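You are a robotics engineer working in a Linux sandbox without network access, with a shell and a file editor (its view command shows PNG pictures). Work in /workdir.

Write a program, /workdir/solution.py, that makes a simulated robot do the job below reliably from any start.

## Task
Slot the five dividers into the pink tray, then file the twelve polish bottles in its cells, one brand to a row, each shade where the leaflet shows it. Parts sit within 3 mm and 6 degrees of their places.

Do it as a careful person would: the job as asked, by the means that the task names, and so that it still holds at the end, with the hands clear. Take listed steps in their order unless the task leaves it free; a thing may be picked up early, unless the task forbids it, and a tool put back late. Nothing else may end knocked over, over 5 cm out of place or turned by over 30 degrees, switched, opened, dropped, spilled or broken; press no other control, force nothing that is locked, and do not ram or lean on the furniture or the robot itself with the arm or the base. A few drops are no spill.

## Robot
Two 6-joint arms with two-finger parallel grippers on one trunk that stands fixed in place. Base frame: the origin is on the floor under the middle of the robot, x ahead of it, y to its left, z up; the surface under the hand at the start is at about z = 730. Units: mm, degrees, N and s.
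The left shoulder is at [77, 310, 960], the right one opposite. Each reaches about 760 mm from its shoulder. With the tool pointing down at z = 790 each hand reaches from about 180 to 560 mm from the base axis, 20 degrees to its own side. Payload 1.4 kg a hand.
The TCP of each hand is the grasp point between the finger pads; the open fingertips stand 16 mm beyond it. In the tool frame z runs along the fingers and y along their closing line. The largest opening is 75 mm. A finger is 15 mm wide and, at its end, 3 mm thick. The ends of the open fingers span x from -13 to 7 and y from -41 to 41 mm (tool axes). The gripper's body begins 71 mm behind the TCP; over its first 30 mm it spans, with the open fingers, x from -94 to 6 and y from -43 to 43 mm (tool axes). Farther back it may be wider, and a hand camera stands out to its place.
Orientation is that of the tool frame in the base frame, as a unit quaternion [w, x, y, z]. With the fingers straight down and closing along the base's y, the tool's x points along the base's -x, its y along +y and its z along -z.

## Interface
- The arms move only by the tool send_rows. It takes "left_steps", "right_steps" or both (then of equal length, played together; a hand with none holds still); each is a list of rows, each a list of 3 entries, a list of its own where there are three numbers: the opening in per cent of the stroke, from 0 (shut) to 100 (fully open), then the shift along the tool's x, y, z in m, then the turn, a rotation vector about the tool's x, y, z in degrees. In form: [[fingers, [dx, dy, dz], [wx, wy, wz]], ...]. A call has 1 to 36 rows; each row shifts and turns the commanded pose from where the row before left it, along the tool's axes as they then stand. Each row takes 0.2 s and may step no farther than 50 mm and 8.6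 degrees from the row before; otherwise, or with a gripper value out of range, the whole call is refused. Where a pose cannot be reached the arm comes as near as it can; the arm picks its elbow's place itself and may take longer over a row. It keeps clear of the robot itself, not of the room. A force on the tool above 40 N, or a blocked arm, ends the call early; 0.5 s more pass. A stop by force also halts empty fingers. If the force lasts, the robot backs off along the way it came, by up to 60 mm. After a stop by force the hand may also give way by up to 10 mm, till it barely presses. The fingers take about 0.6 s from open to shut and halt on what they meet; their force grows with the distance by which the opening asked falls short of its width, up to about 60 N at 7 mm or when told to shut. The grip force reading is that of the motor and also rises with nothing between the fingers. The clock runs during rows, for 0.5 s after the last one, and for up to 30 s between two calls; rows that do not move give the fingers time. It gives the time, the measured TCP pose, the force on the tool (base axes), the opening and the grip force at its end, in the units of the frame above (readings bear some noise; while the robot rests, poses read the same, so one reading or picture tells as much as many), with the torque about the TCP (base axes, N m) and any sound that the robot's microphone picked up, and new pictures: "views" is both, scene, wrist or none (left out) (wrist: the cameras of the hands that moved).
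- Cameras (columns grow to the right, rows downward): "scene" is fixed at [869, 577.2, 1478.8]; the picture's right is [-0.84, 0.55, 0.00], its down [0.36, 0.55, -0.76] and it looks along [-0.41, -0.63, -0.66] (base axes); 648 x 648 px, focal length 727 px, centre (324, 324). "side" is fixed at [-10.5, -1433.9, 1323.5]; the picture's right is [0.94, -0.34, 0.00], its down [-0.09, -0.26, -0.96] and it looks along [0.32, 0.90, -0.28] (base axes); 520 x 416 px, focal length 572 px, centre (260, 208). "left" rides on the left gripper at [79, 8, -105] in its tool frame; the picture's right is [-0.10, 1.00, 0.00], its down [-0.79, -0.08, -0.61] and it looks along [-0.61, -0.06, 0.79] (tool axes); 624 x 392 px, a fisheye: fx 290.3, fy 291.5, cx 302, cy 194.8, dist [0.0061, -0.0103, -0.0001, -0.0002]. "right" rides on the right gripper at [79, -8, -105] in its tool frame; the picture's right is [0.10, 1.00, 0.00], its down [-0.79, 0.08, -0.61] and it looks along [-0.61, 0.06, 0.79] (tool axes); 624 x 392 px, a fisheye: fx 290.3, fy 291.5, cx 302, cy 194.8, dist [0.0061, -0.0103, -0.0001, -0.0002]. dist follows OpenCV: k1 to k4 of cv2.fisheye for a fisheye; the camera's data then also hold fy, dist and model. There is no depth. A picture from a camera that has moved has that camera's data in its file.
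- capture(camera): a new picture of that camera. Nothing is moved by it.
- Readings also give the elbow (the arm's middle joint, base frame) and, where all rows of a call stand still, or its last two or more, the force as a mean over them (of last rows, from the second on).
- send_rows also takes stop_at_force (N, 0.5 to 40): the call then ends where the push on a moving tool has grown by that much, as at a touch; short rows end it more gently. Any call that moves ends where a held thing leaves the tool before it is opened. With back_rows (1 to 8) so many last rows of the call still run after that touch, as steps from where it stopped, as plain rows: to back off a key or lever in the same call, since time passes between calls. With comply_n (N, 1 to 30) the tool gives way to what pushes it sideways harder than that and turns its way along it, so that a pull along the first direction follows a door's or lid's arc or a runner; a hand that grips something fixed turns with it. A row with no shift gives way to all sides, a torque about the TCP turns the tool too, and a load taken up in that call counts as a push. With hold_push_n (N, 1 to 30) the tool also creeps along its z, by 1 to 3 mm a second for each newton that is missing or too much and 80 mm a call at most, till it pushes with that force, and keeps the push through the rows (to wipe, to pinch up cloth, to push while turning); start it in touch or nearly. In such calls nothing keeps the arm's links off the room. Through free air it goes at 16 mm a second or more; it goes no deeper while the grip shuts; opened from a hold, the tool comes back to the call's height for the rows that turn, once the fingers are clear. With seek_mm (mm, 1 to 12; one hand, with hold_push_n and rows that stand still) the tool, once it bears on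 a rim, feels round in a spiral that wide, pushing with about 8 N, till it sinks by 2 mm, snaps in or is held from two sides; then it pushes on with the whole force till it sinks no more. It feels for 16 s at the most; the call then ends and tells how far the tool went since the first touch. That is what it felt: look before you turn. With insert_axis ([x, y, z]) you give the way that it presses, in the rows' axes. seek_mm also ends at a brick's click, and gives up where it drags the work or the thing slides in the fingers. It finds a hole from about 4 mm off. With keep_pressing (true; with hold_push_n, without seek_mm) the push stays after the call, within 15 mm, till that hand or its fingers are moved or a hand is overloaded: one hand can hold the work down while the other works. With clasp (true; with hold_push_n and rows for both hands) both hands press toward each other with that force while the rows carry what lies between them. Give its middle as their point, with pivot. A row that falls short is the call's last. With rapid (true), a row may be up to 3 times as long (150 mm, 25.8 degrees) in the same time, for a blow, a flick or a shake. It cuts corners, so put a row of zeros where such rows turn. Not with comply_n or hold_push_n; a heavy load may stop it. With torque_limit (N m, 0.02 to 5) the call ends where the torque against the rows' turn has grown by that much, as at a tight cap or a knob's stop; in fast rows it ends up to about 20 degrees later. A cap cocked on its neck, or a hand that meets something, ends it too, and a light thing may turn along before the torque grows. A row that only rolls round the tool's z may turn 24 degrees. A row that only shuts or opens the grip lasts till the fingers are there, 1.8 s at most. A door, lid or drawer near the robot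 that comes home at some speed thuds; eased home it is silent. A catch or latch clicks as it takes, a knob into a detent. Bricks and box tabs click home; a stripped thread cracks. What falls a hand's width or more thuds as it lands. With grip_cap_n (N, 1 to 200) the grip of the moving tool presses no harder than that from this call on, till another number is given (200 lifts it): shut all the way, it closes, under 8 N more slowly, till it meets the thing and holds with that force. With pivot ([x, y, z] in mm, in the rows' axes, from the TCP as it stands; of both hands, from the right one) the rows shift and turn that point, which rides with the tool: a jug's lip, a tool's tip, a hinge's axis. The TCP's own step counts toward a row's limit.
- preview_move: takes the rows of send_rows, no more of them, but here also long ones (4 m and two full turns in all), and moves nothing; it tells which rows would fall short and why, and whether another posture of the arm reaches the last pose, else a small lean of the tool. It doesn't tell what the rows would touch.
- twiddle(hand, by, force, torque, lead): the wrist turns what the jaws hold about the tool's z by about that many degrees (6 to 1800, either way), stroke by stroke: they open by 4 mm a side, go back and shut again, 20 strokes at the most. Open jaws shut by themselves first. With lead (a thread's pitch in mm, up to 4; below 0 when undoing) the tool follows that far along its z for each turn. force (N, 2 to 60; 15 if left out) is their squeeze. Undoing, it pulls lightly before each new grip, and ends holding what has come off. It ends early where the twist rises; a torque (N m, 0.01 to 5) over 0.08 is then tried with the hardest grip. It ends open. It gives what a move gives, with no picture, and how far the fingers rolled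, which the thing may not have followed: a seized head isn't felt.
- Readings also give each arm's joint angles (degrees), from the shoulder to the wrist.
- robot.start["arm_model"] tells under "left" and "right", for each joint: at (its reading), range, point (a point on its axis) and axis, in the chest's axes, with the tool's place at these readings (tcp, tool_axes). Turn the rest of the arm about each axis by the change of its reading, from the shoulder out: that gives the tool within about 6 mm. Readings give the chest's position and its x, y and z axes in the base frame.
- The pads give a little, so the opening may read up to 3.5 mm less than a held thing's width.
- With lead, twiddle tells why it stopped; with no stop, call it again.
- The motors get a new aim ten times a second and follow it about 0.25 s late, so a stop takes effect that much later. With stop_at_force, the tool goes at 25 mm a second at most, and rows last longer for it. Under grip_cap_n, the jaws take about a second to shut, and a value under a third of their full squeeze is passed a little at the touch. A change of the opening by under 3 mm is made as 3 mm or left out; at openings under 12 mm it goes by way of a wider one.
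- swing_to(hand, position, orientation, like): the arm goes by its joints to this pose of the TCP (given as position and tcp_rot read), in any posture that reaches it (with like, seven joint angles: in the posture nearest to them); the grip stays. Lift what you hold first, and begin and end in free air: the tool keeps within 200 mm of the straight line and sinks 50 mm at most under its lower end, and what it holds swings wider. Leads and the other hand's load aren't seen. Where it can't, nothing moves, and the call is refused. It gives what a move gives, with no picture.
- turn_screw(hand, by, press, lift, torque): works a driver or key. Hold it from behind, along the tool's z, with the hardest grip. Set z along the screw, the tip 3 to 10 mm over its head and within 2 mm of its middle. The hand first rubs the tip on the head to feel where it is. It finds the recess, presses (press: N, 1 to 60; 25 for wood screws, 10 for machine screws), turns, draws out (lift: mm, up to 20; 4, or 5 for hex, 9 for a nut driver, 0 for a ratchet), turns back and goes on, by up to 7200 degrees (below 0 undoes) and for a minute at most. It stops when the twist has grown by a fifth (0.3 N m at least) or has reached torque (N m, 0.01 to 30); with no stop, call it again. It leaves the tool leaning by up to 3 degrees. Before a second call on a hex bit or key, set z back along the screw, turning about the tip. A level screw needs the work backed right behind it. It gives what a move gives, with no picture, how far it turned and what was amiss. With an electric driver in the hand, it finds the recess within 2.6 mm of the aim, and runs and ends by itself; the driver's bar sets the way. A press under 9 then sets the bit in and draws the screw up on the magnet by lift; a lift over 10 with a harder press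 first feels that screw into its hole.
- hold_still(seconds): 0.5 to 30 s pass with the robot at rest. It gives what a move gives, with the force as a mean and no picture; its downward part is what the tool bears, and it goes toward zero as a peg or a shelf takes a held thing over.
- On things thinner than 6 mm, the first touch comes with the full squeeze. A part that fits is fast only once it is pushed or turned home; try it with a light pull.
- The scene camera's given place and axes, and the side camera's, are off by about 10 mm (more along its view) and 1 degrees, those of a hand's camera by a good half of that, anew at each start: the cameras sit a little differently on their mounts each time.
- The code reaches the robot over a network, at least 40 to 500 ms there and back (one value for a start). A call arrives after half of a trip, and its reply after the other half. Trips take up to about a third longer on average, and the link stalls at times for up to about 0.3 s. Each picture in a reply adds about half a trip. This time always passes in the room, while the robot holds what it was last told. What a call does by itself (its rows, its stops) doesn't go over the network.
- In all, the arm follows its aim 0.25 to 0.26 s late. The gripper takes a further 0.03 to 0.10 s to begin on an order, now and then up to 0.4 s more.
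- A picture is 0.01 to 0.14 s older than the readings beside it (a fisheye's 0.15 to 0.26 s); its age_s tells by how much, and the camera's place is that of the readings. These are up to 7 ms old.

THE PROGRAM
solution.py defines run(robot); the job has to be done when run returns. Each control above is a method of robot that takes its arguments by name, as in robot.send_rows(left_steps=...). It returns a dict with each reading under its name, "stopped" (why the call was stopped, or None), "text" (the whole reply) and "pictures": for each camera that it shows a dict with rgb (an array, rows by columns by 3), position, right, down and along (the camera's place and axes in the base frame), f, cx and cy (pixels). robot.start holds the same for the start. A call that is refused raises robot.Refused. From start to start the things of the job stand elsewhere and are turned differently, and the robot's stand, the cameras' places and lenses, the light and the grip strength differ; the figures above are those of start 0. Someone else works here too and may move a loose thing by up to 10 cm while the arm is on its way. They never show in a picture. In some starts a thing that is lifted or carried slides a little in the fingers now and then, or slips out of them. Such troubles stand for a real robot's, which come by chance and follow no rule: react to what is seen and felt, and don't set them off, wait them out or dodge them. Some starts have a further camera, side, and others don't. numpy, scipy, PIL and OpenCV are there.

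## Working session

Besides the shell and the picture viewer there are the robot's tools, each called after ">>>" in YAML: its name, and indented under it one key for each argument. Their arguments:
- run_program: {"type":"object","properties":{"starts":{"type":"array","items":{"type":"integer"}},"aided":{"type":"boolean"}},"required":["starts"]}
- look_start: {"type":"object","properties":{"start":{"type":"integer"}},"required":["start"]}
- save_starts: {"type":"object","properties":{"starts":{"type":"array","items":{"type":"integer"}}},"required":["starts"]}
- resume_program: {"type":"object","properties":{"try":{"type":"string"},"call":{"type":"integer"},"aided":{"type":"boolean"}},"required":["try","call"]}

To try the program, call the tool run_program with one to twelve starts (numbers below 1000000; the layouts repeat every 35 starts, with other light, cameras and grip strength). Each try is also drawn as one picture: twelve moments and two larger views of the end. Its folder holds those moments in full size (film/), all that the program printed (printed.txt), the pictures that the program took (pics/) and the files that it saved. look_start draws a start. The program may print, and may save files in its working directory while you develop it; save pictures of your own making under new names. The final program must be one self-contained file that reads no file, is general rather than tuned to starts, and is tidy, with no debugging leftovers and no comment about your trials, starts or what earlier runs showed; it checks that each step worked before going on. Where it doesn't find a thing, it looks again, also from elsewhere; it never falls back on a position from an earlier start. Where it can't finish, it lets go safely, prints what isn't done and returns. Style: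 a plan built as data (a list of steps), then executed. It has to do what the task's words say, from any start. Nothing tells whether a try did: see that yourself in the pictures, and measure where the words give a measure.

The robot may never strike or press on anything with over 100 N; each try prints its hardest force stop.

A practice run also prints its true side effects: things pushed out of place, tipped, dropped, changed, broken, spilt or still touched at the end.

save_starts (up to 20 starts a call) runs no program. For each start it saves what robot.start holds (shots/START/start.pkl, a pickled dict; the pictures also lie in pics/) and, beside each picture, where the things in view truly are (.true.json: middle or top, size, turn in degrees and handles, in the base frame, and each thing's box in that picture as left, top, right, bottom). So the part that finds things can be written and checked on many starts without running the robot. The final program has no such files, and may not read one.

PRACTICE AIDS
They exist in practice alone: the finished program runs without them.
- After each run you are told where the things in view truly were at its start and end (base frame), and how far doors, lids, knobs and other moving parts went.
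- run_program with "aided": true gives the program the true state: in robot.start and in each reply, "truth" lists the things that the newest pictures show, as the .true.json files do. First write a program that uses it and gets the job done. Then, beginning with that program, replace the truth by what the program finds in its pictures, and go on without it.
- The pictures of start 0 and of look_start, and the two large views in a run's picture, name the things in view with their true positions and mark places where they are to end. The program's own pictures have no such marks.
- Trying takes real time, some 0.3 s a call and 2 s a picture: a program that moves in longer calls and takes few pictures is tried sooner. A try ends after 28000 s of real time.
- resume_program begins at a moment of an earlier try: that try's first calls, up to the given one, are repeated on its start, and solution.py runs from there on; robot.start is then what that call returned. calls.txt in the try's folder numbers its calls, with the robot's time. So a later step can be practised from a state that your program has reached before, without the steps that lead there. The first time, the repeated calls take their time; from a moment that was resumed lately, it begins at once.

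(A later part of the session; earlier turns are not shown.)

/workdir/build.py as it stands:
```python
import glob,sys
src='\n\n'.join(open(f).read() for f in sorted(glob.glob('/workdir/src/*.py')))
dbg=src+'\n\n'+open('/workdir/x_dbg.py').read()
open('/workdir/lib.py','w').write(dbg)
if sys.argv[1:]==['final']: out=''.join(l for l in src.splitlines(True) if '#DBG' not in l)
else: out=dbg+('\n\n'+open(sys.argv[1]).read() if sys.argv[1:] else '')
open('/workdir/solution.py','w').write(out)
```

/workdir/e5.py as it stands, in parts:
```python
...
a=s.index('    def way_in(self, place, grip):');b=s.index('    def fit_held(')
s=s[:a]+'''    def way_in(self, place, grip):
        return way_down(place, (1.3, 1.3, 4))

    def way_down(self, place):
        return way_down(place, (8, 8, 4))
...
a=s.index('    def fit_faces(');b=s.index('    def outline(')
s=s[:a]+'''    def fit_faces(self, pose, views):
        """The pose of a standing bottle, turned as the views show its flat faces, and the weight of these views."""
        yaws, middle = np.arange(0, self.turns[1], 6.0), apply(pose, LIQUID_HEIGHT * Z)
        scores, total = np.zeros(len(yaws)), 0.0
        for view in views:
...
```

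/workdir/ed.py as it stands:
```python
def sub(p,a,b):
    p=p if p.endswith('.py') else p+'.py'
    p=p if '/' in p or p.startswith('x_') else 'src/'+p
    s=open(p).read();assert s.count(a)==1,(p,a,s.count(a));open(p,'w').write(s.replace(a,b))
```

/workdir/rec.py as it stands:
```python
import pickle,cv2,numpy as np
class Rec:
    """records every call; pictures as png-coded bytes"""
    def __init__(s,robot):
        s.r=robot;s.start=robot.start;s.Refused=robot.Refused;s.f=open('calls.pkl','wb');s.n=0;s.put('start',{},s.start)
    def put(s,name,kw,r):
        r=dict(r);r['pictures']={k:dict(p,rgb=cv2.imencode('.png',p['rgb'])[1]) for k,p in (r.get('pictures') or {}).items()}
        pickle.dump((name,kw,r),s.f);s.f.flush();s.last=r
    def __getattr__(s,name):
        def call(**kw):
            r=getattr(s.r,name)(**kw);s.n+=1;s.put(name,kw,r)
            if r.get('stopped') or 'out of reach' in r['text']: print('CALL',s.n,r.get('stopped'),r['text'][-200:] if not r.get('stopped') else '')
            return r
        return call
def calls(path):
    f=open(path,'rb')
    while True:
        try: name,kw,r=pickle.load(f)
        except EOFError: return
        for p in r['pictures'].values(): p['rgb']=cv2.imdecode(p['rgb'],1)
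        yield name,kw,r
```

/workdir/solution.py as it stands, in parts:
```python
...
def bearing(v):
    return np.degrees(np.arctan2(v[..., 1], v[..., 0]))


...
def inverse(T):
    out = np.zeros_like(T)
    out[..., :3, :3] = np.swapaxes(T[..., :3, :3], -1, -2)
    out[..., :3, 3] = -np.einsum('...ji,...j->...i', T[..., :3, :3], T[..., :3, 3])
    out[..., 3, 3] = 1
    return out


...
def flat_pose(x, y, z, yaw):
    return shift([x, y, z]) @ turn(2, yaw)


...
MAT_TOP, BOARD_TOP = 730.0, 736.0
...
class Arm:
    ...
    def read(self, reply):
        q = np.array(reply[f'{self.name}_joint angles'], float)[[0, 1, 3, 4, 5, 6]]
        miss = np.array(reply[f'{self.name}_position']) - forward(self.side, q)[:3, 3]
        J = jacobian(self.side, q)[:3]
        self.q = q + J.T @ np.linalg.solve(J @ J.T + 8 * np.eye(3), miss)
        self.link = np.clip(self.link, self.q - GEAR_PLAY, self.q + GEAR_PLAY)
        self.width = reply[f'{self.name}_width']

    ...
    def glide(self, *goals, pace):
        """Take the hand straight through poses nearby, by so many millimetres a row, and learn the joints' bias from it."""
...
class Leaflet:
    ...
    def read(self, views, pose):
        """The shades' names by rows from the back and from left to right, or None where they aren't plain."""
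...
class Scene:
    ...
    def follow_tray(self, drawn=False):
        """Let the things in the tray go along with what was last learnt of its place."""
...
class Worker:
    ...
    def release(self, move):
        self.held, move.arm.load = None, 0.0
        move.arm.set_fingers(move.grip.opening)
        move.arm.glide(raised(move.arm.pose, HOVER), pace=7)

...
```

```bash
cd /workdir && cat src/k_leaflet.py src/l_search.py src/m_space.py
```

```text
# ----------------------------------------------------------------- leaflet


class Leaflet:
    """The sheet on its easel. Its frame lies in the sheet, at the middle of its foot, with x up the page."""
    LEAN, HALF_WIDTH, HEIGHT = 60.0, 210.0, 297.0
    PLAN, PLAN_HALF, PLAN_PITCH = np.array([64.1, -151.6, 0]), np.array([34.4, 45.6]), 22.2
    FOOT = turn(1, -LEAN) @ shift(6.5 * X)
    solids = [block([0, -HALF_WIDTH, -8], [HEIGHT, HALF_WIDTH, 0]),
              block([25, -HALF_WIDTH, 0], [170, HALF_WIDTH, 35]).placed(inverse(FOOT))]

    def __init__(self):
        foot = [np.array([0, side * self.HALF_WIDTH, 0]) for side in (-1, 1)]
        self.outline = Outline.join(
            [Outline.line(*foot, X, 'sheet', 6), *(Outline.line(p, p + 60 * X, -unit(p), 'sheet') for p in foot)]
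            + [Outline.line(*(self.PLAN + corner(self.PLAN_HALF, j, 0) for j in (k, k + 1)), FACES[k], 'plan', 3) for k in range(4)])

    def match_edges(self, view, pose, reach):
        lines = Profiles(view, self.outline.placed(pose), max(reach, 2))
        paper = (lines.colours.min(-1) > 0.72 * lines.colours.max(-1)) & (lines.colours[..., 0] > 0.93 * lines.colours[..., 1])
        contrast = np.where((self.outline.kinds == 'plan')[:, None], lines.colours[..., 1], lines.colours[..., 0])
        found, pixels = lines.best(lines.rise(contrast) * lines.at(paper, 5) * ~lines.at(paper, -4), 20)
        return self.outline.points[found], pixels[found], lines.normals[found], view.shows(lines.pixels).sum()

    def find(self, views, board):
        """The sheet's pose, from its two rows of four pink pictures, or None."""
        up, across = np.array([50, 65, 80, 100, 125, 170, 185, 200]), np.arange(-420, 421, 6.0)
        points, along = grid(up, across, [0]), np.arange(-204, 205, 6.0)
        pictures = (np.abs(wrap(along - 50, 100.5)) < 40) & (np.abs(up - 125) > 30)[:, None]
        pattern = np.float32(pictures - pictures.mean())
        votes = []
        for view in views:
            red, blue = tints(view.rgb * view.gain)
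            votes.append(np.float32(((red > 0.22) & (blue > 0.03)) - 0.4) * view.clear)
        best = (0, None)
        for x, yaw in grid(np.arange(180, 340, 7), np.arange(-21, 22, 3)):
            plane = board @ flat_pose(x, 0, MAT_TOP - BOARD_TOP, yaw) @ self.FOOT
            flat = sum(view.lookup(vote, view.project(apply(plane, points))) for view, vote in zip(views, votes))
            score = cv2.matchTemplate(flat.reshape(len(up), -1), pattern, cv2.TM_CCORR)[0]
            if score.max() > best[0]:
                best = (score.max(), plane @ shift((across[score.argmax()] - along[0]) * Y))
        if best[1] is None:
            return None
        pose, match = refine(self, best[1], views, (10, 10, 1, 0.2, 0.7, 3), (12, 8, 5, 3, 2), best[1] @ inverse(self.FOOT))
        return pose if match.share > 0.3 else None

    def read(self, views, pose):
        """The shades' names by rows from the back and from left to right, or None where they aren't plain."""
        cells = self.PLAN + grid([1, 0, -1], [1.5, 0.5, -0.5, -1.5], [0]) * self.PLAN_PITCH
        spots = cells[:, None] + grid([-1.5, 0, 1.5], [-1.5, 0, 1.5], [0])
        margin = self.PLAN + grid([-42, 46], np.linspace(-40, 40, 9), [0])
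        costs = []
        for view in views:
            own, match = refine(self, pose, [view], (2, 2, 0.5, 0.1, 0.1, 0.3), (3, 2))
            pixels, around = view.project(apply(own, spots.reshape(-1, 3))), view.project(apply(own, margin))
            if match.found > 40 and view.shows(around).mean() > 0.5 and view.scale_at(apply(pose, self.PLAN)) > 0.55:
                paper = np.median(view.colours(around)[view.shows(around)], 0)
                looks = perceived(np.median(view.colours(pixels).reshape(len(cells), -1, 3), 1) * 235 / paper)
                cost = np.array([np.linalg.norm(looks - bottle.printed, axis=1) for bottle in BOTTLES.values()]).T
                costs.append(np.where(view.shows(pixels).reshape(len(cells), -1).all(1)[:, None], np.minimum(cost, 30), 30))
        if not costs:
            return None
        cost = np.mean(costs, 0) / 2 + np.min(costs, 0) / 2
        rows = [[name for name, bottle in BOTTLES.items() if bottle.brand is brand] for brand in (SILVER, BLACK, GOLD)]
        column = {name: k for k, name in enumerate(BOTTLES)}

        def row_cost(row, names):
            return sum(cost[4 * row + k, column[name]] for k, name in enumerate(names))

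        orders = [[min(itertools.permutations(names), key=lambda order: row_cost(row, order)) for row, names in enumerate(brands)]
                  for brands in itertools.permutations(rows)]
        best = min(orders, key=lambda order: sum(row_cost(*row) for row in enumerate(order)))
        return best if max(row_cost(*row) for row in enumerate(best)) < 4 * 22 else None


LEAFLET = Leaflet()
# ------------------------------------------------------- looking for bottles


def likeness(shape, poses, views):
    """For each pose, how much the colours in the views are those of the bottle's parts there, and not beside it."""
    total, weight = np.zeros((2, len(poses)))
    height, radius, angle, share = shape.brand.marks.T
    axis, middle = poses[:, None, :3, 2], apply(poses, height[:, None] * Z)
    ahead, aside = (radius[:, None] * heading(angle)).T[:2, :, None]
    for view in views:
        sight = unit(view.eye - middle[:, :1])
        across = unit(np.cross(axis, sight))
        pixels = view.project(middle + ahead * np.cross(across, axis) + aside * across)
        shown = share * view.shows(pixels) * (((sight * axis).sum(-1) > 0.3) | (height < shape.brand.height - 1))
        shown *= min(view.scale_at(middle[0, 0]), 1.5) ** 2
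        total += (shown * shape.odds[shape.brand.mark_parts, palette_index(view.colours(pixels))]).sum(1)
        weight += np.maximum(shown, 0).sum(1)
    return total / (weight + 0.2)


class Floor:
    """The area in which things may be, with the colours that the views show at several heights over it."""
    CELL = 4.0

    def __init__(self, views, board, sheet):
        along, across = np.arange(-190, 341, self.CELL), np.arange(-420, 421, self.CELL)
        self.points = apply(board, grid(along, across, [-BOARD_TOP])).reshape(len(along), -1, 3)
        foot = apply(inverse(sheet @ inverse(Leaflet.FOOT)), self.points)
        self.open = (foot[..., 0] < 0) | (np.abs(foot[..., 1]) > Leaflet.HALF_WIDTH)
        self.views, self.levels = views, {}

    def evidence(self, odds, height, size):
        """Map of how well the views agree, at a height, on colours with high odds."""
        if height not in self.levels:
            points = self.points + height * Z
            pixels = [view.project(points) for view in self.views]
            self.levels[height] = (np.int16([palette_index(view.colours(at)) for view, at in zip(self.views, pixels)]),
                                   np.float32([view.shows(at) * np.minimum(view.scale_at(points), 1.5) ** 2
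                                               for view, at in zip(self.views, pixels)]))
        index, weight = self.levels[height]
        return cv2.blur((odds[index] * weight).sum(0) / (weight.sum(0) + 0.1), (size, size))

    def peaks(self, evidence, count):
        evidence = evidence * self.open
        evidence *= evidence >= cv2.dilate(evidence, np.ones((7, 7), np.uint8))
        return self.points.reshape(-1, 3)[np.argsort(-evidence.ravel())[:count]]

    def standing_spots(self, shape):
        liquid, cap, _, disc = shape.odds
        body = cv2.morphologyEx(self.evidence(liquid, 760, 4), cv2.MORPH_TOPHAT, np.ones((13, 13), np.uint8))
        return self.peaks(body * self.evidence(cap, 790, 2) * (self.evidence(disc, 733 + shape.brand.height, 2) + 0.1), 10)

    def lying_spots(self, shape):
        neck = self.evidence(shape.odds[1], 746, 3) if 'cap' in shape.tones else self.evidence(shape.odds[2], 746, 2)
        neck = cv2.morphologyEx(neck, cv2.MORPH_TOPHAT, np.ones((7, 7), np.uint8))
        near = cv2.dilate(neck, cv2.getStructuringElement(cv2.MORPH_ELLIPSE, (19, 19)))
        return self.peaks(self.evidence(shape.odds[0], 746, 5) * near, 8)


def standing_guesses(shape, spots, views, table):
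    """The likeliest upright poses near the spots."""
    near = spots[:, None] + grid(np.arange(-6, 7, 3), np.arange(-6, 7, 3), [0])
    poses = shift(near * [1, 1, 0] + table.footing(near)[..., None] * Z)
    return likeliest(shape, poses, views, 10)


def lying_guesses(shape, spots, views, table):
    """The likeliest poses, each pointing another way, in which a bottle lies or leans with its liquid near the spots."""
    azimuth, swing, rise, x, y = grid(np.arange(0, 360, 30), [-8, 8], [0, 20], np.arange(-15, 16, 5), np.arange(-15, 16, 5)).T
    guesses = []
    for spot in spots:
        near = spot * [1, 1, 0] + np.c_[x, y, 0 * x]
        height = table.footing(near) + shape.brand.half[0] * np.cos(np.radians(rise)) + LIQUID_HEIGHT * np.sin(np.radians(rise))
        poses = shift(near + height[:, None] * Z) @ turn(2, azimuth + swing) @ turn(1, 90 - rise) @ shift(-LIQUID_HEIGHT * Z)
        guesses += likeliest(shape, poses.reshape(12, -1, 4, 4), views, 6)
    return likeliest(shape, np.array(guesses)[:, None], views, 18)


def likeliest(shape, groups, views, count):
    """The best pose of each of the best groups of poses."""
    scores = likeness(shape, groups.reshape(-1, 4, 4), views).reshape(len(groups), -1)
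    return [groups[k, scores[k].argmax()] for k in np.argsort(-scores.max(1))[:count]]


def find_bottles(sought, taken, views, table, sheet):
    """Poses of the sought shades, wherever they stand or lie outside the taken poses; those that aren't plain to see are left out.

    Each shade comes with the poses at which a close look has missed it, and counts for less there."""
    floor, sightings, found = Floor(views, table.board, sheet), [], {}

    def overlaps(pose, others):
        return sum(np.linalg.norm(apply(other, [[24], [60]] * Z) - apply(pose, LIQUID_HEIGHT * Z), axis=1).min() < 20 for other in others)

    def rank(sighting):
        score, name, pose = sighting
        return -score * 0.4 ** overlaps(pose, sought[name])

    for spots, guesses, least in ((floor.standing_spots, standing_guesses, 0.17), (floor.lying_spots, lying_guesses, 0.07)):
        wanting = {BOTTLES[name].brand for name in sought if name not in found}
        for shape in [BOTTLES[name] for name in sought if BOTTLES[name].brand in wanting]:
            for guess in guesses(shape, spots(shape), views, table):
                pose, match = shape.fit(guess, closest(views, apply(guess, shape.middle)), table)
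                sightings += [(likeness(BOTTLES[name], pose[None], views)[0] * match.share, name, pose)
                              for name in sought if BOTTLES[name].brand is shape.brand]
        found = {}
        find_bottles.all=sightings;find_bottles.sc={} #DBG
        for score, name, pose in sorted(sightings, key=rank):
            if score > least and name not in found and not overlaps(pose, [*taken, *found.values()]):
                found[name] = pose
                find_bottles.sc[name]=score #DBG
    return found
# ---------------------------------------------------------------- planning

SAFE_LOW, SAFE_HIGH = JOINT_LOW + [3, 3, 26, 3, 3, 3], JOINT_HIGH - 3
HOVER = 36.0
TRAVEL_ROOM, LIMB_ROOM, CRUISING_HEIGHT = 14.0, 16.0, 850.0
SIGHT = unit([-0.38, 0, 1])


def strain(q):
    """Cost of joint angles near their limits, infinite beyond them."""
    slack = np.minimum(q - SAFE_LOW, SAFE_HIGH - q)
    cost = (np.exp(-np.maximum(slack, 0) / [6, 6, 16, 6, 6, 6]) * [2, 2, 7, 2, 2, 2]).sum(-1)
    return np.where(slack.min(-1) < 0, np.inf, cost)


def room(arm, q, width, solids, load=()):
    """Least distance of an arm at joint angles q (n, 6), with balls that it carries, from the solids and its stand."""
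    frames = links(arm.side, q)
    limbs = np.concatenate([carried(frames[k], balls) for k, balls in LINK_BALLS.items()], 1)
    hand = np.concatenate([carried(frames[-1], balls) for balls in (hand_balls(arm.side, width), *load)], 1)
    placed = carried(arm.pose_at(q) @ inverse(frames[-1]), np.concatenate([limbs, hand], 1))
    return np.min([clearance(limbs, STAND) - LIMB_ROOM, clearance(hand, STAND), clearance(placed, solids)], 0)


def route(arm, goal, width, solids, load=()):
    """Joint angles at which to set the fingers and to pass through on a free way to the goal, and the goal, or None.

    An empty hand keeps above the bottles if it can."""
    ends, free = np.array([arm.link, goal]), {}
    end_points, end_room = forward(arm.side, ends)[:, :3, 3], room(arm, ends, np.array([arm.opening, width]), solids, load)

    def is_free(a, b, width, wanted):
        key = (a.tobytes(), b.tobytes(), width, wanted)
        if key not in free:
            q = np.linspace(a, b, int(np.abs(b - a).max() / 1.5) + 2)
            apart = np.linalg.norm(forward(arm.side, q)[:, None, :3, 3] - end_points, axis=-1)
            needed = np.minimum((end_room - 2 + wanted / 140 * apart).min(1), wanted)
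            free[key] = all((room(arm, q[k::3], width, solids, load) >= needed[k::3]).all() for k in range(min(3, len(q))))
        return free[key]

    def detours(q):
        pose = forward(arm.side, q)
        inward = -heading(bearing(pose[:3, 3] - shoulder(arm.side)))
        up, back = grid([0, 25, 55, 90, 140], [0, 25, 60, 120, -60]).T[:, 1:, None]
        joints = backward(arm.side, shift(up * Z + back * inward) @ pose)
        return [q, *joints[np.isfinite(strain(joints))]]

    ways = [(ends[0], a, b, ends[1]) for a in detours(ends[0]) for b in detours(ends[1])]
    points = forward(arm.side, np.array(ways))[..., :3, 3] + arm.errors.usual
    legs = np.linalg.norm(np.diff(points, axis=1), axis=-1)
    too_low = np.maximum(CRUISING_HEIGHT - points[:, 1:3, 2], 0).sum(1) * np.clip(legs[:, 1] / 30 - 1, 0, 4)
    for wanted, k in itertools.product((TRAVEL_ROOM, 8, 3), np.argsort(legs.sum(1) + too_low * (not load))):
        start, a, b, end = ways[k]
        if is_free(start, a, arm.opening, wanted) and is_free(b, end, width, wanted) and is_free(a, b, width, wanted):
            return [a, b, end]
    return None


def rest_joints(arm):
    outward = -45 * arm.side
    return backward(arm.side, hand_pose(shoulder(arm.side) + 290 * heading(outward) + 20 * Z, outward))


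def vantage(arm, point, azimuth, distance, tilt, solids, screens=()):
    """Joint angles near the wishes at which the hand's camera sees a point past the screens, or None."""
    swing, lean, farther, roll = grid(np.arange(-90, 91, 15), np.arange(-20, 61, 10), [0, 40, 80, 140], np.arange(-60, 61, 30)).T
    poses = hand_pose(0 * X, azimuth + swing, lean) @ nudged(np.eye(4), roll[:, None] * np.r_[0, 0, 0, SIGHT])
    eyes = point - (distance + farther)[:, None] * (poses[:, :3, :3] @ SIGHT)
    q = arm.joints_for(shift(eyes - poses[:, :3, :3] @ arm.mount[:3, 3]) @ poses)
    cost = strain(q) + np.abs(swing) / 20 + np.abs(lean - tilt) / 12 + farther / 30 + np.abs(roll) / 40
    share = np.linspace(0.15, 0.9, 12)[:, None]
    beams = np.concatenate([point + share * (eyes[:, None] - point), np.broadcast_to(22 * (1 - share), (len(q), 12, 1))], -1)
    cost += np.clip(-clearance(beams, screens), 0, 15) / 3
    order = np.argsort(cost)[:np.isfinite(cost).sum()]
    for first in range(0, len(order), 100):
        batch = q[order[first:first + 100]]
        free = batch[room(arm, batch, STROKE, solids) > TRAVEL_ROOM]
        if len(free):
            return free[0]
    return None


@dataclass
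class Move:
    """How a thing gets somewhere: by which arm, in which grip, and to which pose."""
    thing: Thing
    arm: Arm
    grip: Grips
    target: np.ndarray
    cost: float

    def sweep(self):
        """Balls that fill the hand where it takes the thing and where it leaves it, and the thing there."""
        tools = np.array([self.thing.pose @ self.grip.taking, self.target @ self.grip.holding])
        hand = carried(np.concatenate([tools, raised(tools, HOVER)]), hand_balls(self.arm.side, self.grip.opening))
        return np.vstack([*hand, *(solid.placed(self.target).balls() for solid in self.thing.shape.solids)])


def reach_costs(arms, tools, wanted):
    """Rough cost, for each arm, of reaching tool poses; only the wanted ones are examined."""
    wanted = np.broadcast_to(wanted, (len(arms),) + tools.shape[:-2])
    costs = np.full(wanted.shape, np.inf)
    for arm, cost, chosen in zip(arms, costs, wanted):
        cost[chosen] = strain(arm.joints_for(tools[chosen], 0))
    return costs


def work_costs(arms, tools, openings, solids, wanted):
    """Cost, for each arm, of working at tool poses among the solids, and of hovering over them."""
    wanted, openings = np.broadcast_to(wanted, (len(arms),) + tools.shape[:-2]), np.broadcast_to(openings, tools.shape[:-2])
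    costs = np.full((len(arms), openings.size), np.inf)
    tools, openings = tools.reshape(-1, 4, 4), openings.ravel()
    for arm, cost, chosen in zip(arms, costs, wanted):
        chosen = np.flatnonzero(chosen)
        for batch in np.array_split(chosen, len(chosen) // 300 + 1):
            cost[batch] = 0
            for height in (0, HOVER):
                if len(batch):
                    q = arm.joints_for(raised(tools[batch], height))
                    cost[batch] += strain(q) / 2
                    q, batch = q[np.isfinite(cost[batch])], batch[np.isfinite(cost[batch])]
                if len(batch):
                    least = room(arm, q, openings[batch], solids)
                    cost[batch] += np.where(least < 1.5, np.inf, 8 * np.exp(-np.abs(least) / 4))
                    batch = batch[np.isfinite(cost[batch])]
    return costs.reshape(wanted.shape)


def choose_move(arms, thing, grips, picks, targets, solids, onward=None):
    """The easiest move to one of the targets, or None.

    picks is the cost of taking the thing by each arm in each grip, onward that of finishing from the target."""
    ends = [picks] if onward is None else [picks, onward]
    wanted = np.isfinite(ends).any(0)[:, None]

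    def totals(costs):
        return sum((end[:, None] + costs).min((0, 2)) for end in ends)

    rough = np.concatenate([totals(reach_costs(arms, batch[:, None] @ grips.holding, wanted))
                            for batch in np.array_split(targets, len(targets) // 100 + 1)])
    order = np.argsort(rough)[:np.isfinite(rough).sum()]
    for batch in np.array_split(order, len(order) // 16 + 1)[:12] if len(order) else ():
        costs = work_costs(arms, targets[batch, None] @ grips.holding, grips.opening, solids, wanted)
        best = totals(costs).argmin()
        if np.isfinite(totals(costs)[best]):
            arm, grip = np.unravel_index((picks + costs[:, best]).argmin(), picks.shape)
            return Move(thing, arms[arm], grips[grip], targets[batch[best]], totals(costs)[best])
    return None
```

```bash
cd /workdir && cat src/n_scene.py; cat x_dbg.py
```

```text
# ---------------------------------------------------------- what is where

AWKWARD, EASY, DETOUR = 4.0, 14.0, 6.0
FARTHEST_PULL = 42.0
GROUND_SOLIDS = [block([-900, -900, -100], [900, 900, MAT_TOP - BOARD_TOP]), block([*-BOARD_HALF, -100], [*BOARD_HALF, 0])]
CLUTTER = [block([-900, MAT_HALF_WIDTH + 14, -100], [900, 900, 22]).placed(turn(2, k)) for k in (0, 180)]


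def cell(row, column):
    """A bottle's place in the tray's frame; rows count from the back, columns from the left."""
    return flat_pose((1 - row) * PITCH, (1.5 - column) * PITCH, TRAY_FLOOR, 0)


class Tray:
    """The tray as a thing that can be drawn nearer by one of its walls."""
    middle, weight = TRAY_HEIGHT / 2 * Z, 0.0
    solids = [Solid.upright(np.where(out[:2], TRAY_WALL / 2, TRAY_HALF), 0, TRAY_HEIGHT, 0, out[:2] * (TRAY_HALF - TRAY_WALL / 2))
              for out in FACES] + [Solid.upright(TRAY_HALF, 0, TRAY_FLOOR)]

    def grips(self, pose):
        x, aside, side, tilt = grid([-PITCH, 0], [0, -4], [-1, 1], np.arange(0, 46, 5)).T
        poses = pinch(np.c_[x + aside, side * (TRAY_HALF[1] - TRAY_WALL / 2), 0 * x] + (TRAY_HEIGHT - 6) * Z, 0, tilt, 6)
        return Grips(poses, poses, np.full(len(poses), TRAY_WALL), tilt / 15)


class Scene:
    """The things on the table as they were last seen, and how to move one among the others."""

    def __init__(self, table, arms, sheet, rows):
        self.table, self.arms, self.sheet = table, arms, sheet
        self.tray, self.home = Thing('tray', Tray(), table.tray), table.tray
        self.dividers = [Thing(f'{size} divider {k + 1}', shape, place=slot)
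                         for size, shape in (('long', LONG), ('short', SHORT)) for k, slot in enumerate(shape.slots)]
        columns = sorted(range(4), key=lambda column: abs((table.tray @ cell(1, column))[1, 3]))
        self.bottles = [Thing(names[column], BOTTLES[names[column]], place=cell(row, column))
                        for row, names in enumerate(rows) for column in columns]
        self.things, self.feet = self.dividers + self.bottles, []

    def note_feet(self):
        """The feet that the dividers stand in stay on the board."""
        self.feet = [foot.placed(thing.pose) for thing in self.dividers if thing.pose is not None for foot in thing.shape.feet]

    def follow_tray(self, drawn=False):
        """Let the things in the tray go along with what was last learnt of its place."""
        if not drawn and np.linalg.norm(difference(self.table.tray, self.tray.pose)) > 15:
            self.home = self.table.tray @ inverse(self.tray.pose) @ self.home
        for thing in self.things:
            if thing.pose is not None and box_distance(thing.middle, self.tray.pose, TRAY_HALF) < 0:
                thing.pose = self.table.tray @ inverse(self.tray.pose) @ thing.pose
        self.tray.pose = self.table.tray

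    def solids(self, *without):
        return ([solid.placed(self.table.board) for solid in GROUND_SOLIDS + CLUTTER]
                + [solid.placed(self.sheet) for solid in Leaflet.solids] + self.feet + self.screens(*without))

    def screens(self, *without):
        known = [thing for thing in (self.tray, *self.things) if thing.pose is not None and thing not in without]
        return [solid for thing in known for solid in thing.solids]

    def sight(self, thing, pose, view):
        """A copy of a view, blank where other bottles hide a thing; for a thing in the tray it goes along with the tray."""
        middle = apply(pose, thing.shape.middle)
        view = view.moved(self.table.tray @ inverse(view.tray) if self.table.in_tray(middle) else np.eye(4))
        nearer = [other for other in self.bottles if other is not thing and other.pose is not None
                  and 0 < (other.middle - view.eye) @ unit(middle - view.eye) < np.linalg.norm(middle - view.eye)]
        view.blank(apply(other.pose, part) for other in nearer for kind, part in other.shape.brand.parts.items() if kind != 'glass')
        return view

    def ridges(self, held):
        """The top edges of the dividers that are in their slots, in the tray's frame."""
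        return [thing.shape.ridge.band.placed(thing.place) for thing in self.dividers if thing is not held and self.is_seated(thing)]

    def contents(self):
        return [thing for thing in self.things if thing.pose is not None and self.table.in_tray(thing.middle)]

    def loose_bottles(self):
        return [thing for thing in self.bottles if thing.pose is not None and not self.table.in_tray(thing.middle)]

    def misplacement(self, thing):
        """How far a thing is from its place, in millimetres and in degrees."""
        centred = shift(thing.shape.middle)
        steps = [difference(thing.pose @ centred, self.table.tray @ thing.place @ turn(2, k) @ centred) for k in thing.shape.turns]
        if len(steps) > 4:
            return np.linalg.norm(steps[0][:3]), np.degrees(np.arccos(min(thing.pose[2, 2], 1)))
        return np.linalg.norm(steps[0][:3]), min(np.linalg.norm(step[3:]) for step in steps)

    def is_seated(self, thing):
        return thing.pose is not None and self.is_turn_known(thing) and np.less(self.misplacement(thing), thing.shape.tolerance).all()

    def is_turn_known(self, thing):
        return thing.faces_seen or thing not in self.bottles or len(thing.shape.turns) > 4

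    def is_standing(self, thing):
        return thing.pose is not None and is_upright(thing.pose)

    def has_faces(self, thing):
        """Whether a thing is a bottle that stands in the open and isn't round."""
        return thing in self.loose_bottles() and self.is_standing(thing) and len(thing.shape.turns) <= 4

    def is_unclear(self, thing):
        """Whether a thing has to be looked at from several sides before it is taken."""
        if thing is self.tray or thing.examined:
            return False
        return self.has_faces(thing) or not self.is_standing(thing) or self.table.in_tray(thing.middle)

    def free_spots(self, thing, radius):
        """Points on the board with nothing else within a radius."""
        points = apply(self.table.board, grid(np.arange(-130, 131, 26), np.arange(-255, 256, 30), [0]))
        balls = np.concatenate([points[:, None] + [10 * Z, 35 * Z, 60 * Z], np.zeros((len(points), 3, 1))], -1)
        return points[(clearance(balls, self.solids(thing)[2:], 99) > radius) & ~self.table.in_tray(points)]

    def standing_places(self, thing, step):
        return (shift(self.free_spots(thing, 32))[:, None] @ turn(2, np.arange(0, 360, step))).reshape(-1, 4, 4)

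    def lying_places(self, thing):
        middles = shift(self.free_spots(thing, 55) + thing.shape.brand.half[0] * Z)[:, None] @ turn(2, np.arange(0, 360, 30))
        return middles.reshape(-1, 4, 4) @ turn(1, 90) @ shift(-thing.shape.middle)

    def picks(self, thing, solids):
        """A thing's grips, and the cost of taking it in each by each arm; what was tried before comes dearer."""
        grips = thing.shape.grips(thing.pose)
        tools = thing.pose @ grips.taking
        again = sum(3 * np.exp(-np.linalg.norm((tools - tool) * [40, 40, 40, 1], axis=(1, 2)) / 20) for tool in thing.tried)
        return grips, grips.cost + again + work_costs(self.arms, tools, grips.opening, solids, True)

    def refuge(self, move, failed):
        """Where a held thing can be put down: a bottle on a free spot away from the failed places, else where it was."""
        thing, grip = move.thing, move.grip
        if thing in self.bottles:
            places = self.standing_places(thing, 30) if is_upright(move.target) else self.lying_places(thing)
            costs = work_costs([move.arm], places @ grip.holding, grip.opening, self.solids(thing), True)[0]
            costs += sum(8 * np.exp(-np.linalg.norm((places - place)[:, :3, 3], axis=1) / 40) for place in failed)
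            if np.isfinite(costs).any():
                return places[costs.argmin()]
        return thing.pose

    def own_move(self, thing, solids, tray):
        """The first move of the easiest way that stands a thing up or takes it to its place in a tray, or None."""
        grips, picks = self.picks(thing, solids)
        upright = is_upright(thing.pose)
        ready = upright and self.is_turn_known(thing)
        goals = tray @ thing.place @ turn(2, thing.shape.turns) if ready else self.standing_places(thing, 30)
        move = choose_move(self.arms, thing, grips, picks, goals, solids)
        if isinstance(thing.shape, Divider) or not np.isfinite(picks).any() or move and move.cost < EASY:
            return move
        stops = self.standing_places(thing, 20) if upright else self.lying_places(thing)
        some_goals = goals[::len(goals) // 40 | 1, None]
        onward = work_costs(self.arms, some_goals @ grips.holding, grips.opening, solids, upright | (grips.cost < 1)).min(1)
        detour = choose_move(self.arms, thing, grips, picks, stops, solids, onward + grips.cost + DETOUR)
        return min(filter(None, (move, detour)), key=lambda move: move.cost, default=None)

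    def tray_move(self, target, without=()):
        """A move that slides the tray to a pose, or None."""
        grips, picks = self.picks(self.tray, self.solids(self.tray, *without))
        return choose_move(self.arms, self.tray, grips, picks, target[None], self.solids(self.tray, *self.contents(), *without))

    def homeward_move(self):
        """A move that takes the tray back a little where it has crept too far from where it was found, or None."""
        stray = (self.tray.pose - self.home)[:3, 3]
        if np.linalg.norm(stray) > FARTHEST_PULL:
            return self.tray_move(shift((FARTHEST_PULL - 5) * unit(stray) - stray) @ self.tray.pose)
        return None

    def helping_move(self, thing, without, to_beat):
        """A move of the tray that makes a thing's own move easier and leaves it near where it was found, or None."""
        inside = self.contents()
        solids, options = self.solids(self.tray, *inside, *without), []
        for pull, yaw in grid([0, 25, FARTHEST_PULL], [0, -10, 10, -20, 20]):
            target = self.home @ flat_pose(-pull, 0, 0, yaw)
            walls = [solid.placed(target) for solid in Tray.solids]
            if clearance(np.vstack([wall.balls() for wall in walls])[None], solids[2:])[0] > 6:
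                move = self.own_move(thing, self.solids(self.tray, thing, *inside, *without) + walls, target)
                options.append((move.cost + 1.5 + pull / 40 + abs(yaw) / 10 if move else np.inf, target))
        cost, target = min(options, key=lambda option: option[0], default=(np.inf, None))
        if cost >= to_beat or np.linalg.norm(difference(target, self.tray.pose)) < 7:
            return None
        return self.tray_move(target, without)

    def clearing_move(self, bottle, sweep):
        """A move that takes a bottle out of the way of balls, or None."""
        solids = self.solids(bottle)
        if not is_upright(bottle.pose):
            return self.own_move(bottle, solids, self.table.tray)
        places = self.standing_places(bottle, 30)
        apart = np.linalg.norm(places[:, None, :2, 3] - sweep[:, :2], axis=-1) - sweep[:, 3]
        return choose_move(self.arms, bottle, *self.picks(bottle, solids), places[apart.min(1) > 40], solids)

    def next_move(self, thing):
        """The next move toward getting a thing to its place: its own, or that of the tray or of a bottle in the way."""
        direct = self.own_move(thing, self.solids(thing), self.table.tray)
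        if direct and (direct.cost < AWKWARD or isinstance(thing.shape, Bottle) and is_upright(thing.pose)):
            return direct
        others = [bottle for bottle in self.loose_bottles() if bottle is not thing]
        move = self.own_move(thing, self.solids(thing, *others), self.table.tray)
        if is_upright(thing.pose):
            move = self.helping_move(thing, others, move.cost if move else np.inf) or move
        if move is None or direct and move.thing is thing and direct.cost < move.cost + DETOUR:
            return direct
        sweep = move.sweep()
        gap, bottle = min(((clearance(sweep[None], other.solids)[0], other) for other in others),
                          key=lambda pair: pair[0], default=(99, None))
        return (self.clearing_move(bottle, sweep) or direct) if gap < 6 else move
import sys;sys.path.insert(0,'/workdir')
import pickle as _p,time as _t
from rec import Rec
np.set_printoptions(precision=1,suppress=True,linewidth=220)
_R=[]
def debug(robot):
    _R[:]=[Rec(robot),open('log.txt','w')];return _R[0]
def log(*a):
    if _R: print(_R[0].n,*a,file=_R[1],flush=True)
def finish(w):
    _p.dump(dict(board=w.table.board,tray=w.table.tray,things={t.name:(t.pose,t.place) for t in w.scene.things}),open('end.pkl','wb'))
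LIMIT=[14,1200]
_M=[]
def tripped(w,m):
    log('MISHAP',m);_M.append(m)
    if len(_M)>=LIMIT[0] or w.robot.n>LIMIT[1]:
        finish(w);raise _Stop()
class _Stop(BaseException): pass
_run=run
def run(robot):
    try: _run(robot)
    except _Stop: print('debug stop')
```

```bash
cd /workdir && export OMP_NUM_THREADS=1 OPENBLAS_NUM_THREADS=1 && cp -r src src_bak12 && cat > e27.py <<'EOF'
from ed import sub
sub('o_worker',"""        move.arm.glide(move.target @ inverse(self.hold), pace=3)
""","""        with suppress(Mishap):
            move.arm.glide(move.target @ inverse(self.hold), pace=3)
""")
EOF
python3 e27.py && python3 build.py final && python3 -c "
import ast,sys
s=open('solution.py').read();t=ast.parse(s);print(len(s.splitlines()),'lines',max(len(l) for l in s.splitlines()),'max len')
names={}
for n in ast.walk(t):
    if isinstance(n,ast.Name): names[n.id]=names.get(n.id,0)+1
    if isinstance(n,ast.Attribute): names[n.attr]=names.get(n.attr,0)+1
for n in ast.walk(t):
    if isinstance(n,(ast.FunctionDef,ast.ClassDef)) and n.name not in names and not n.name.startswith('__'): print('unused def',n.name)
print('once',[k for k,v in names.items() if v==1 and k.isupper()])
for f in ast.walk(t):
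    if isinstance(f,ast.FunctionDef):
        st={n.id for n in ast.walk(f) if isinstance(n,ast.Name) and isinstance(n.ctx,ast.Store)}|{a.arg for a in f.args.args}
        ld={n.id for n in ast.walk(f) if isinstance(n,ast.Name) and isinstance(n.ctx,ast.Load)}
        u=st-ld-{'_','self'}
        if u: print(f.name,u)
st={n.attr for n in ast.walk(t) if isinstance(n,ast.Attribute) and isinstance(n.ctx,ast.Store)};ld={n.attr for n in ast.walk(t) if isinstance(n,ast.Attribute) and isinstance(n.ctx,ast.Load)}
print('attrs',st-ld)
"; grep -n -i "log(\|debug\|dbg\|truth\|open(\|trial\|start " solution.py | head -20; python3 -c "import solution"; ls runs/037_start379 | head -20
```

```text
2382 lines 138 max len
once ['INTER_LINEAR', 'INTER_NEAREST', 'MORPH_ELLIPSE', 'BORDER_CONSTANT', 'TM_CCORR']
grips {'pose'}
way_in {'grip'}
grips {'pose'}
attrs set()
368:    log = np.log(colours.astype(np.float32) + 6)
691:        joints, start = self.joints_for(inverse(self.trim) @ np.array(path[1:]), 3), self.link
796:                    gains.append(np.log(usual / (middle + 1)))
1035:            trial = moved(x)
1036:            return np.concatenate([((view.project(apply(trial, points)) - pixels) * normals).sum(1)
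calls.pkl
calls.txt
end.pkl
film
film.png
log.txt
pics
printed.txt
solution.py
```

```bash
cd /workdir && export OMP_NUM_THREADS=1 OPENBLAS_NUM_THREADS=1 && cat > e28.py <<'EOF'
from ed import sub
sub('o_worker',"""        with suppress(Mishap):
            move.arm.glide(move.target @ inverse(self.hold), pace=3)
        pose = move.arm.pose @ self.hold
        self.table.tray = flat_pose(*pose[:2, 3], BOARD_TOP, bearing(pose[:3, 0]))
        self.scene.follow_tray(drawn=True)
        self.release(move)
""","""        try:
            move.arm.glide(move.target @ inverse(self.hold), pace=3)
        finally:
            pose = move.arm.pose @ self.hold
            self.table.tray = flat_pose(*pose[:2, 3], BOARD_TOP, bearing(pose[:3, 0]))
            self.scene.follow_tray(drawn=True)
            self.release(move)
""")
sub('a_geometry',"""import copy
import itertools
""",'''"""Slots five dividers into the tray, then files twelve polish bottles in its cells as the leaflet shows them.

Each picture of a hand's camera is placed by the edges of the board and the tray, which also tells where that hand
truly is. The plan (see make_plan) is a list of steps; each is done, looked at, and done again where it didn't work.
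Lengths are in millimetres, angles in degrees, and poses are 4x4 matrices.
"""
import copy
import itertools
''')
EOF
python3 e28.py && python3 build.py final && python3 -c "import solution" && head -12 solution.py && md5sum solution.py
```

```text
"""Slots five dividers into the tray, then files twelve polish bottles in its cells as the leaflet shows them.

Each picture of a hand's camera is placed by the edges of the board and the tray, which also tells where that hand
truly is. The plan (see make_plan) is a list of steps; each is done, looked at, and done again where it didn't work.
Lengths are in millimetres, angles in degrees, and poses are 4x4 matrices.
"""
import copy
import itertools
from contextlib import contextmanager, suppress
from dataclasses import dataclass, field

import cv2
afc46e9990582459c4c4498a308b1da3  solution.py
```

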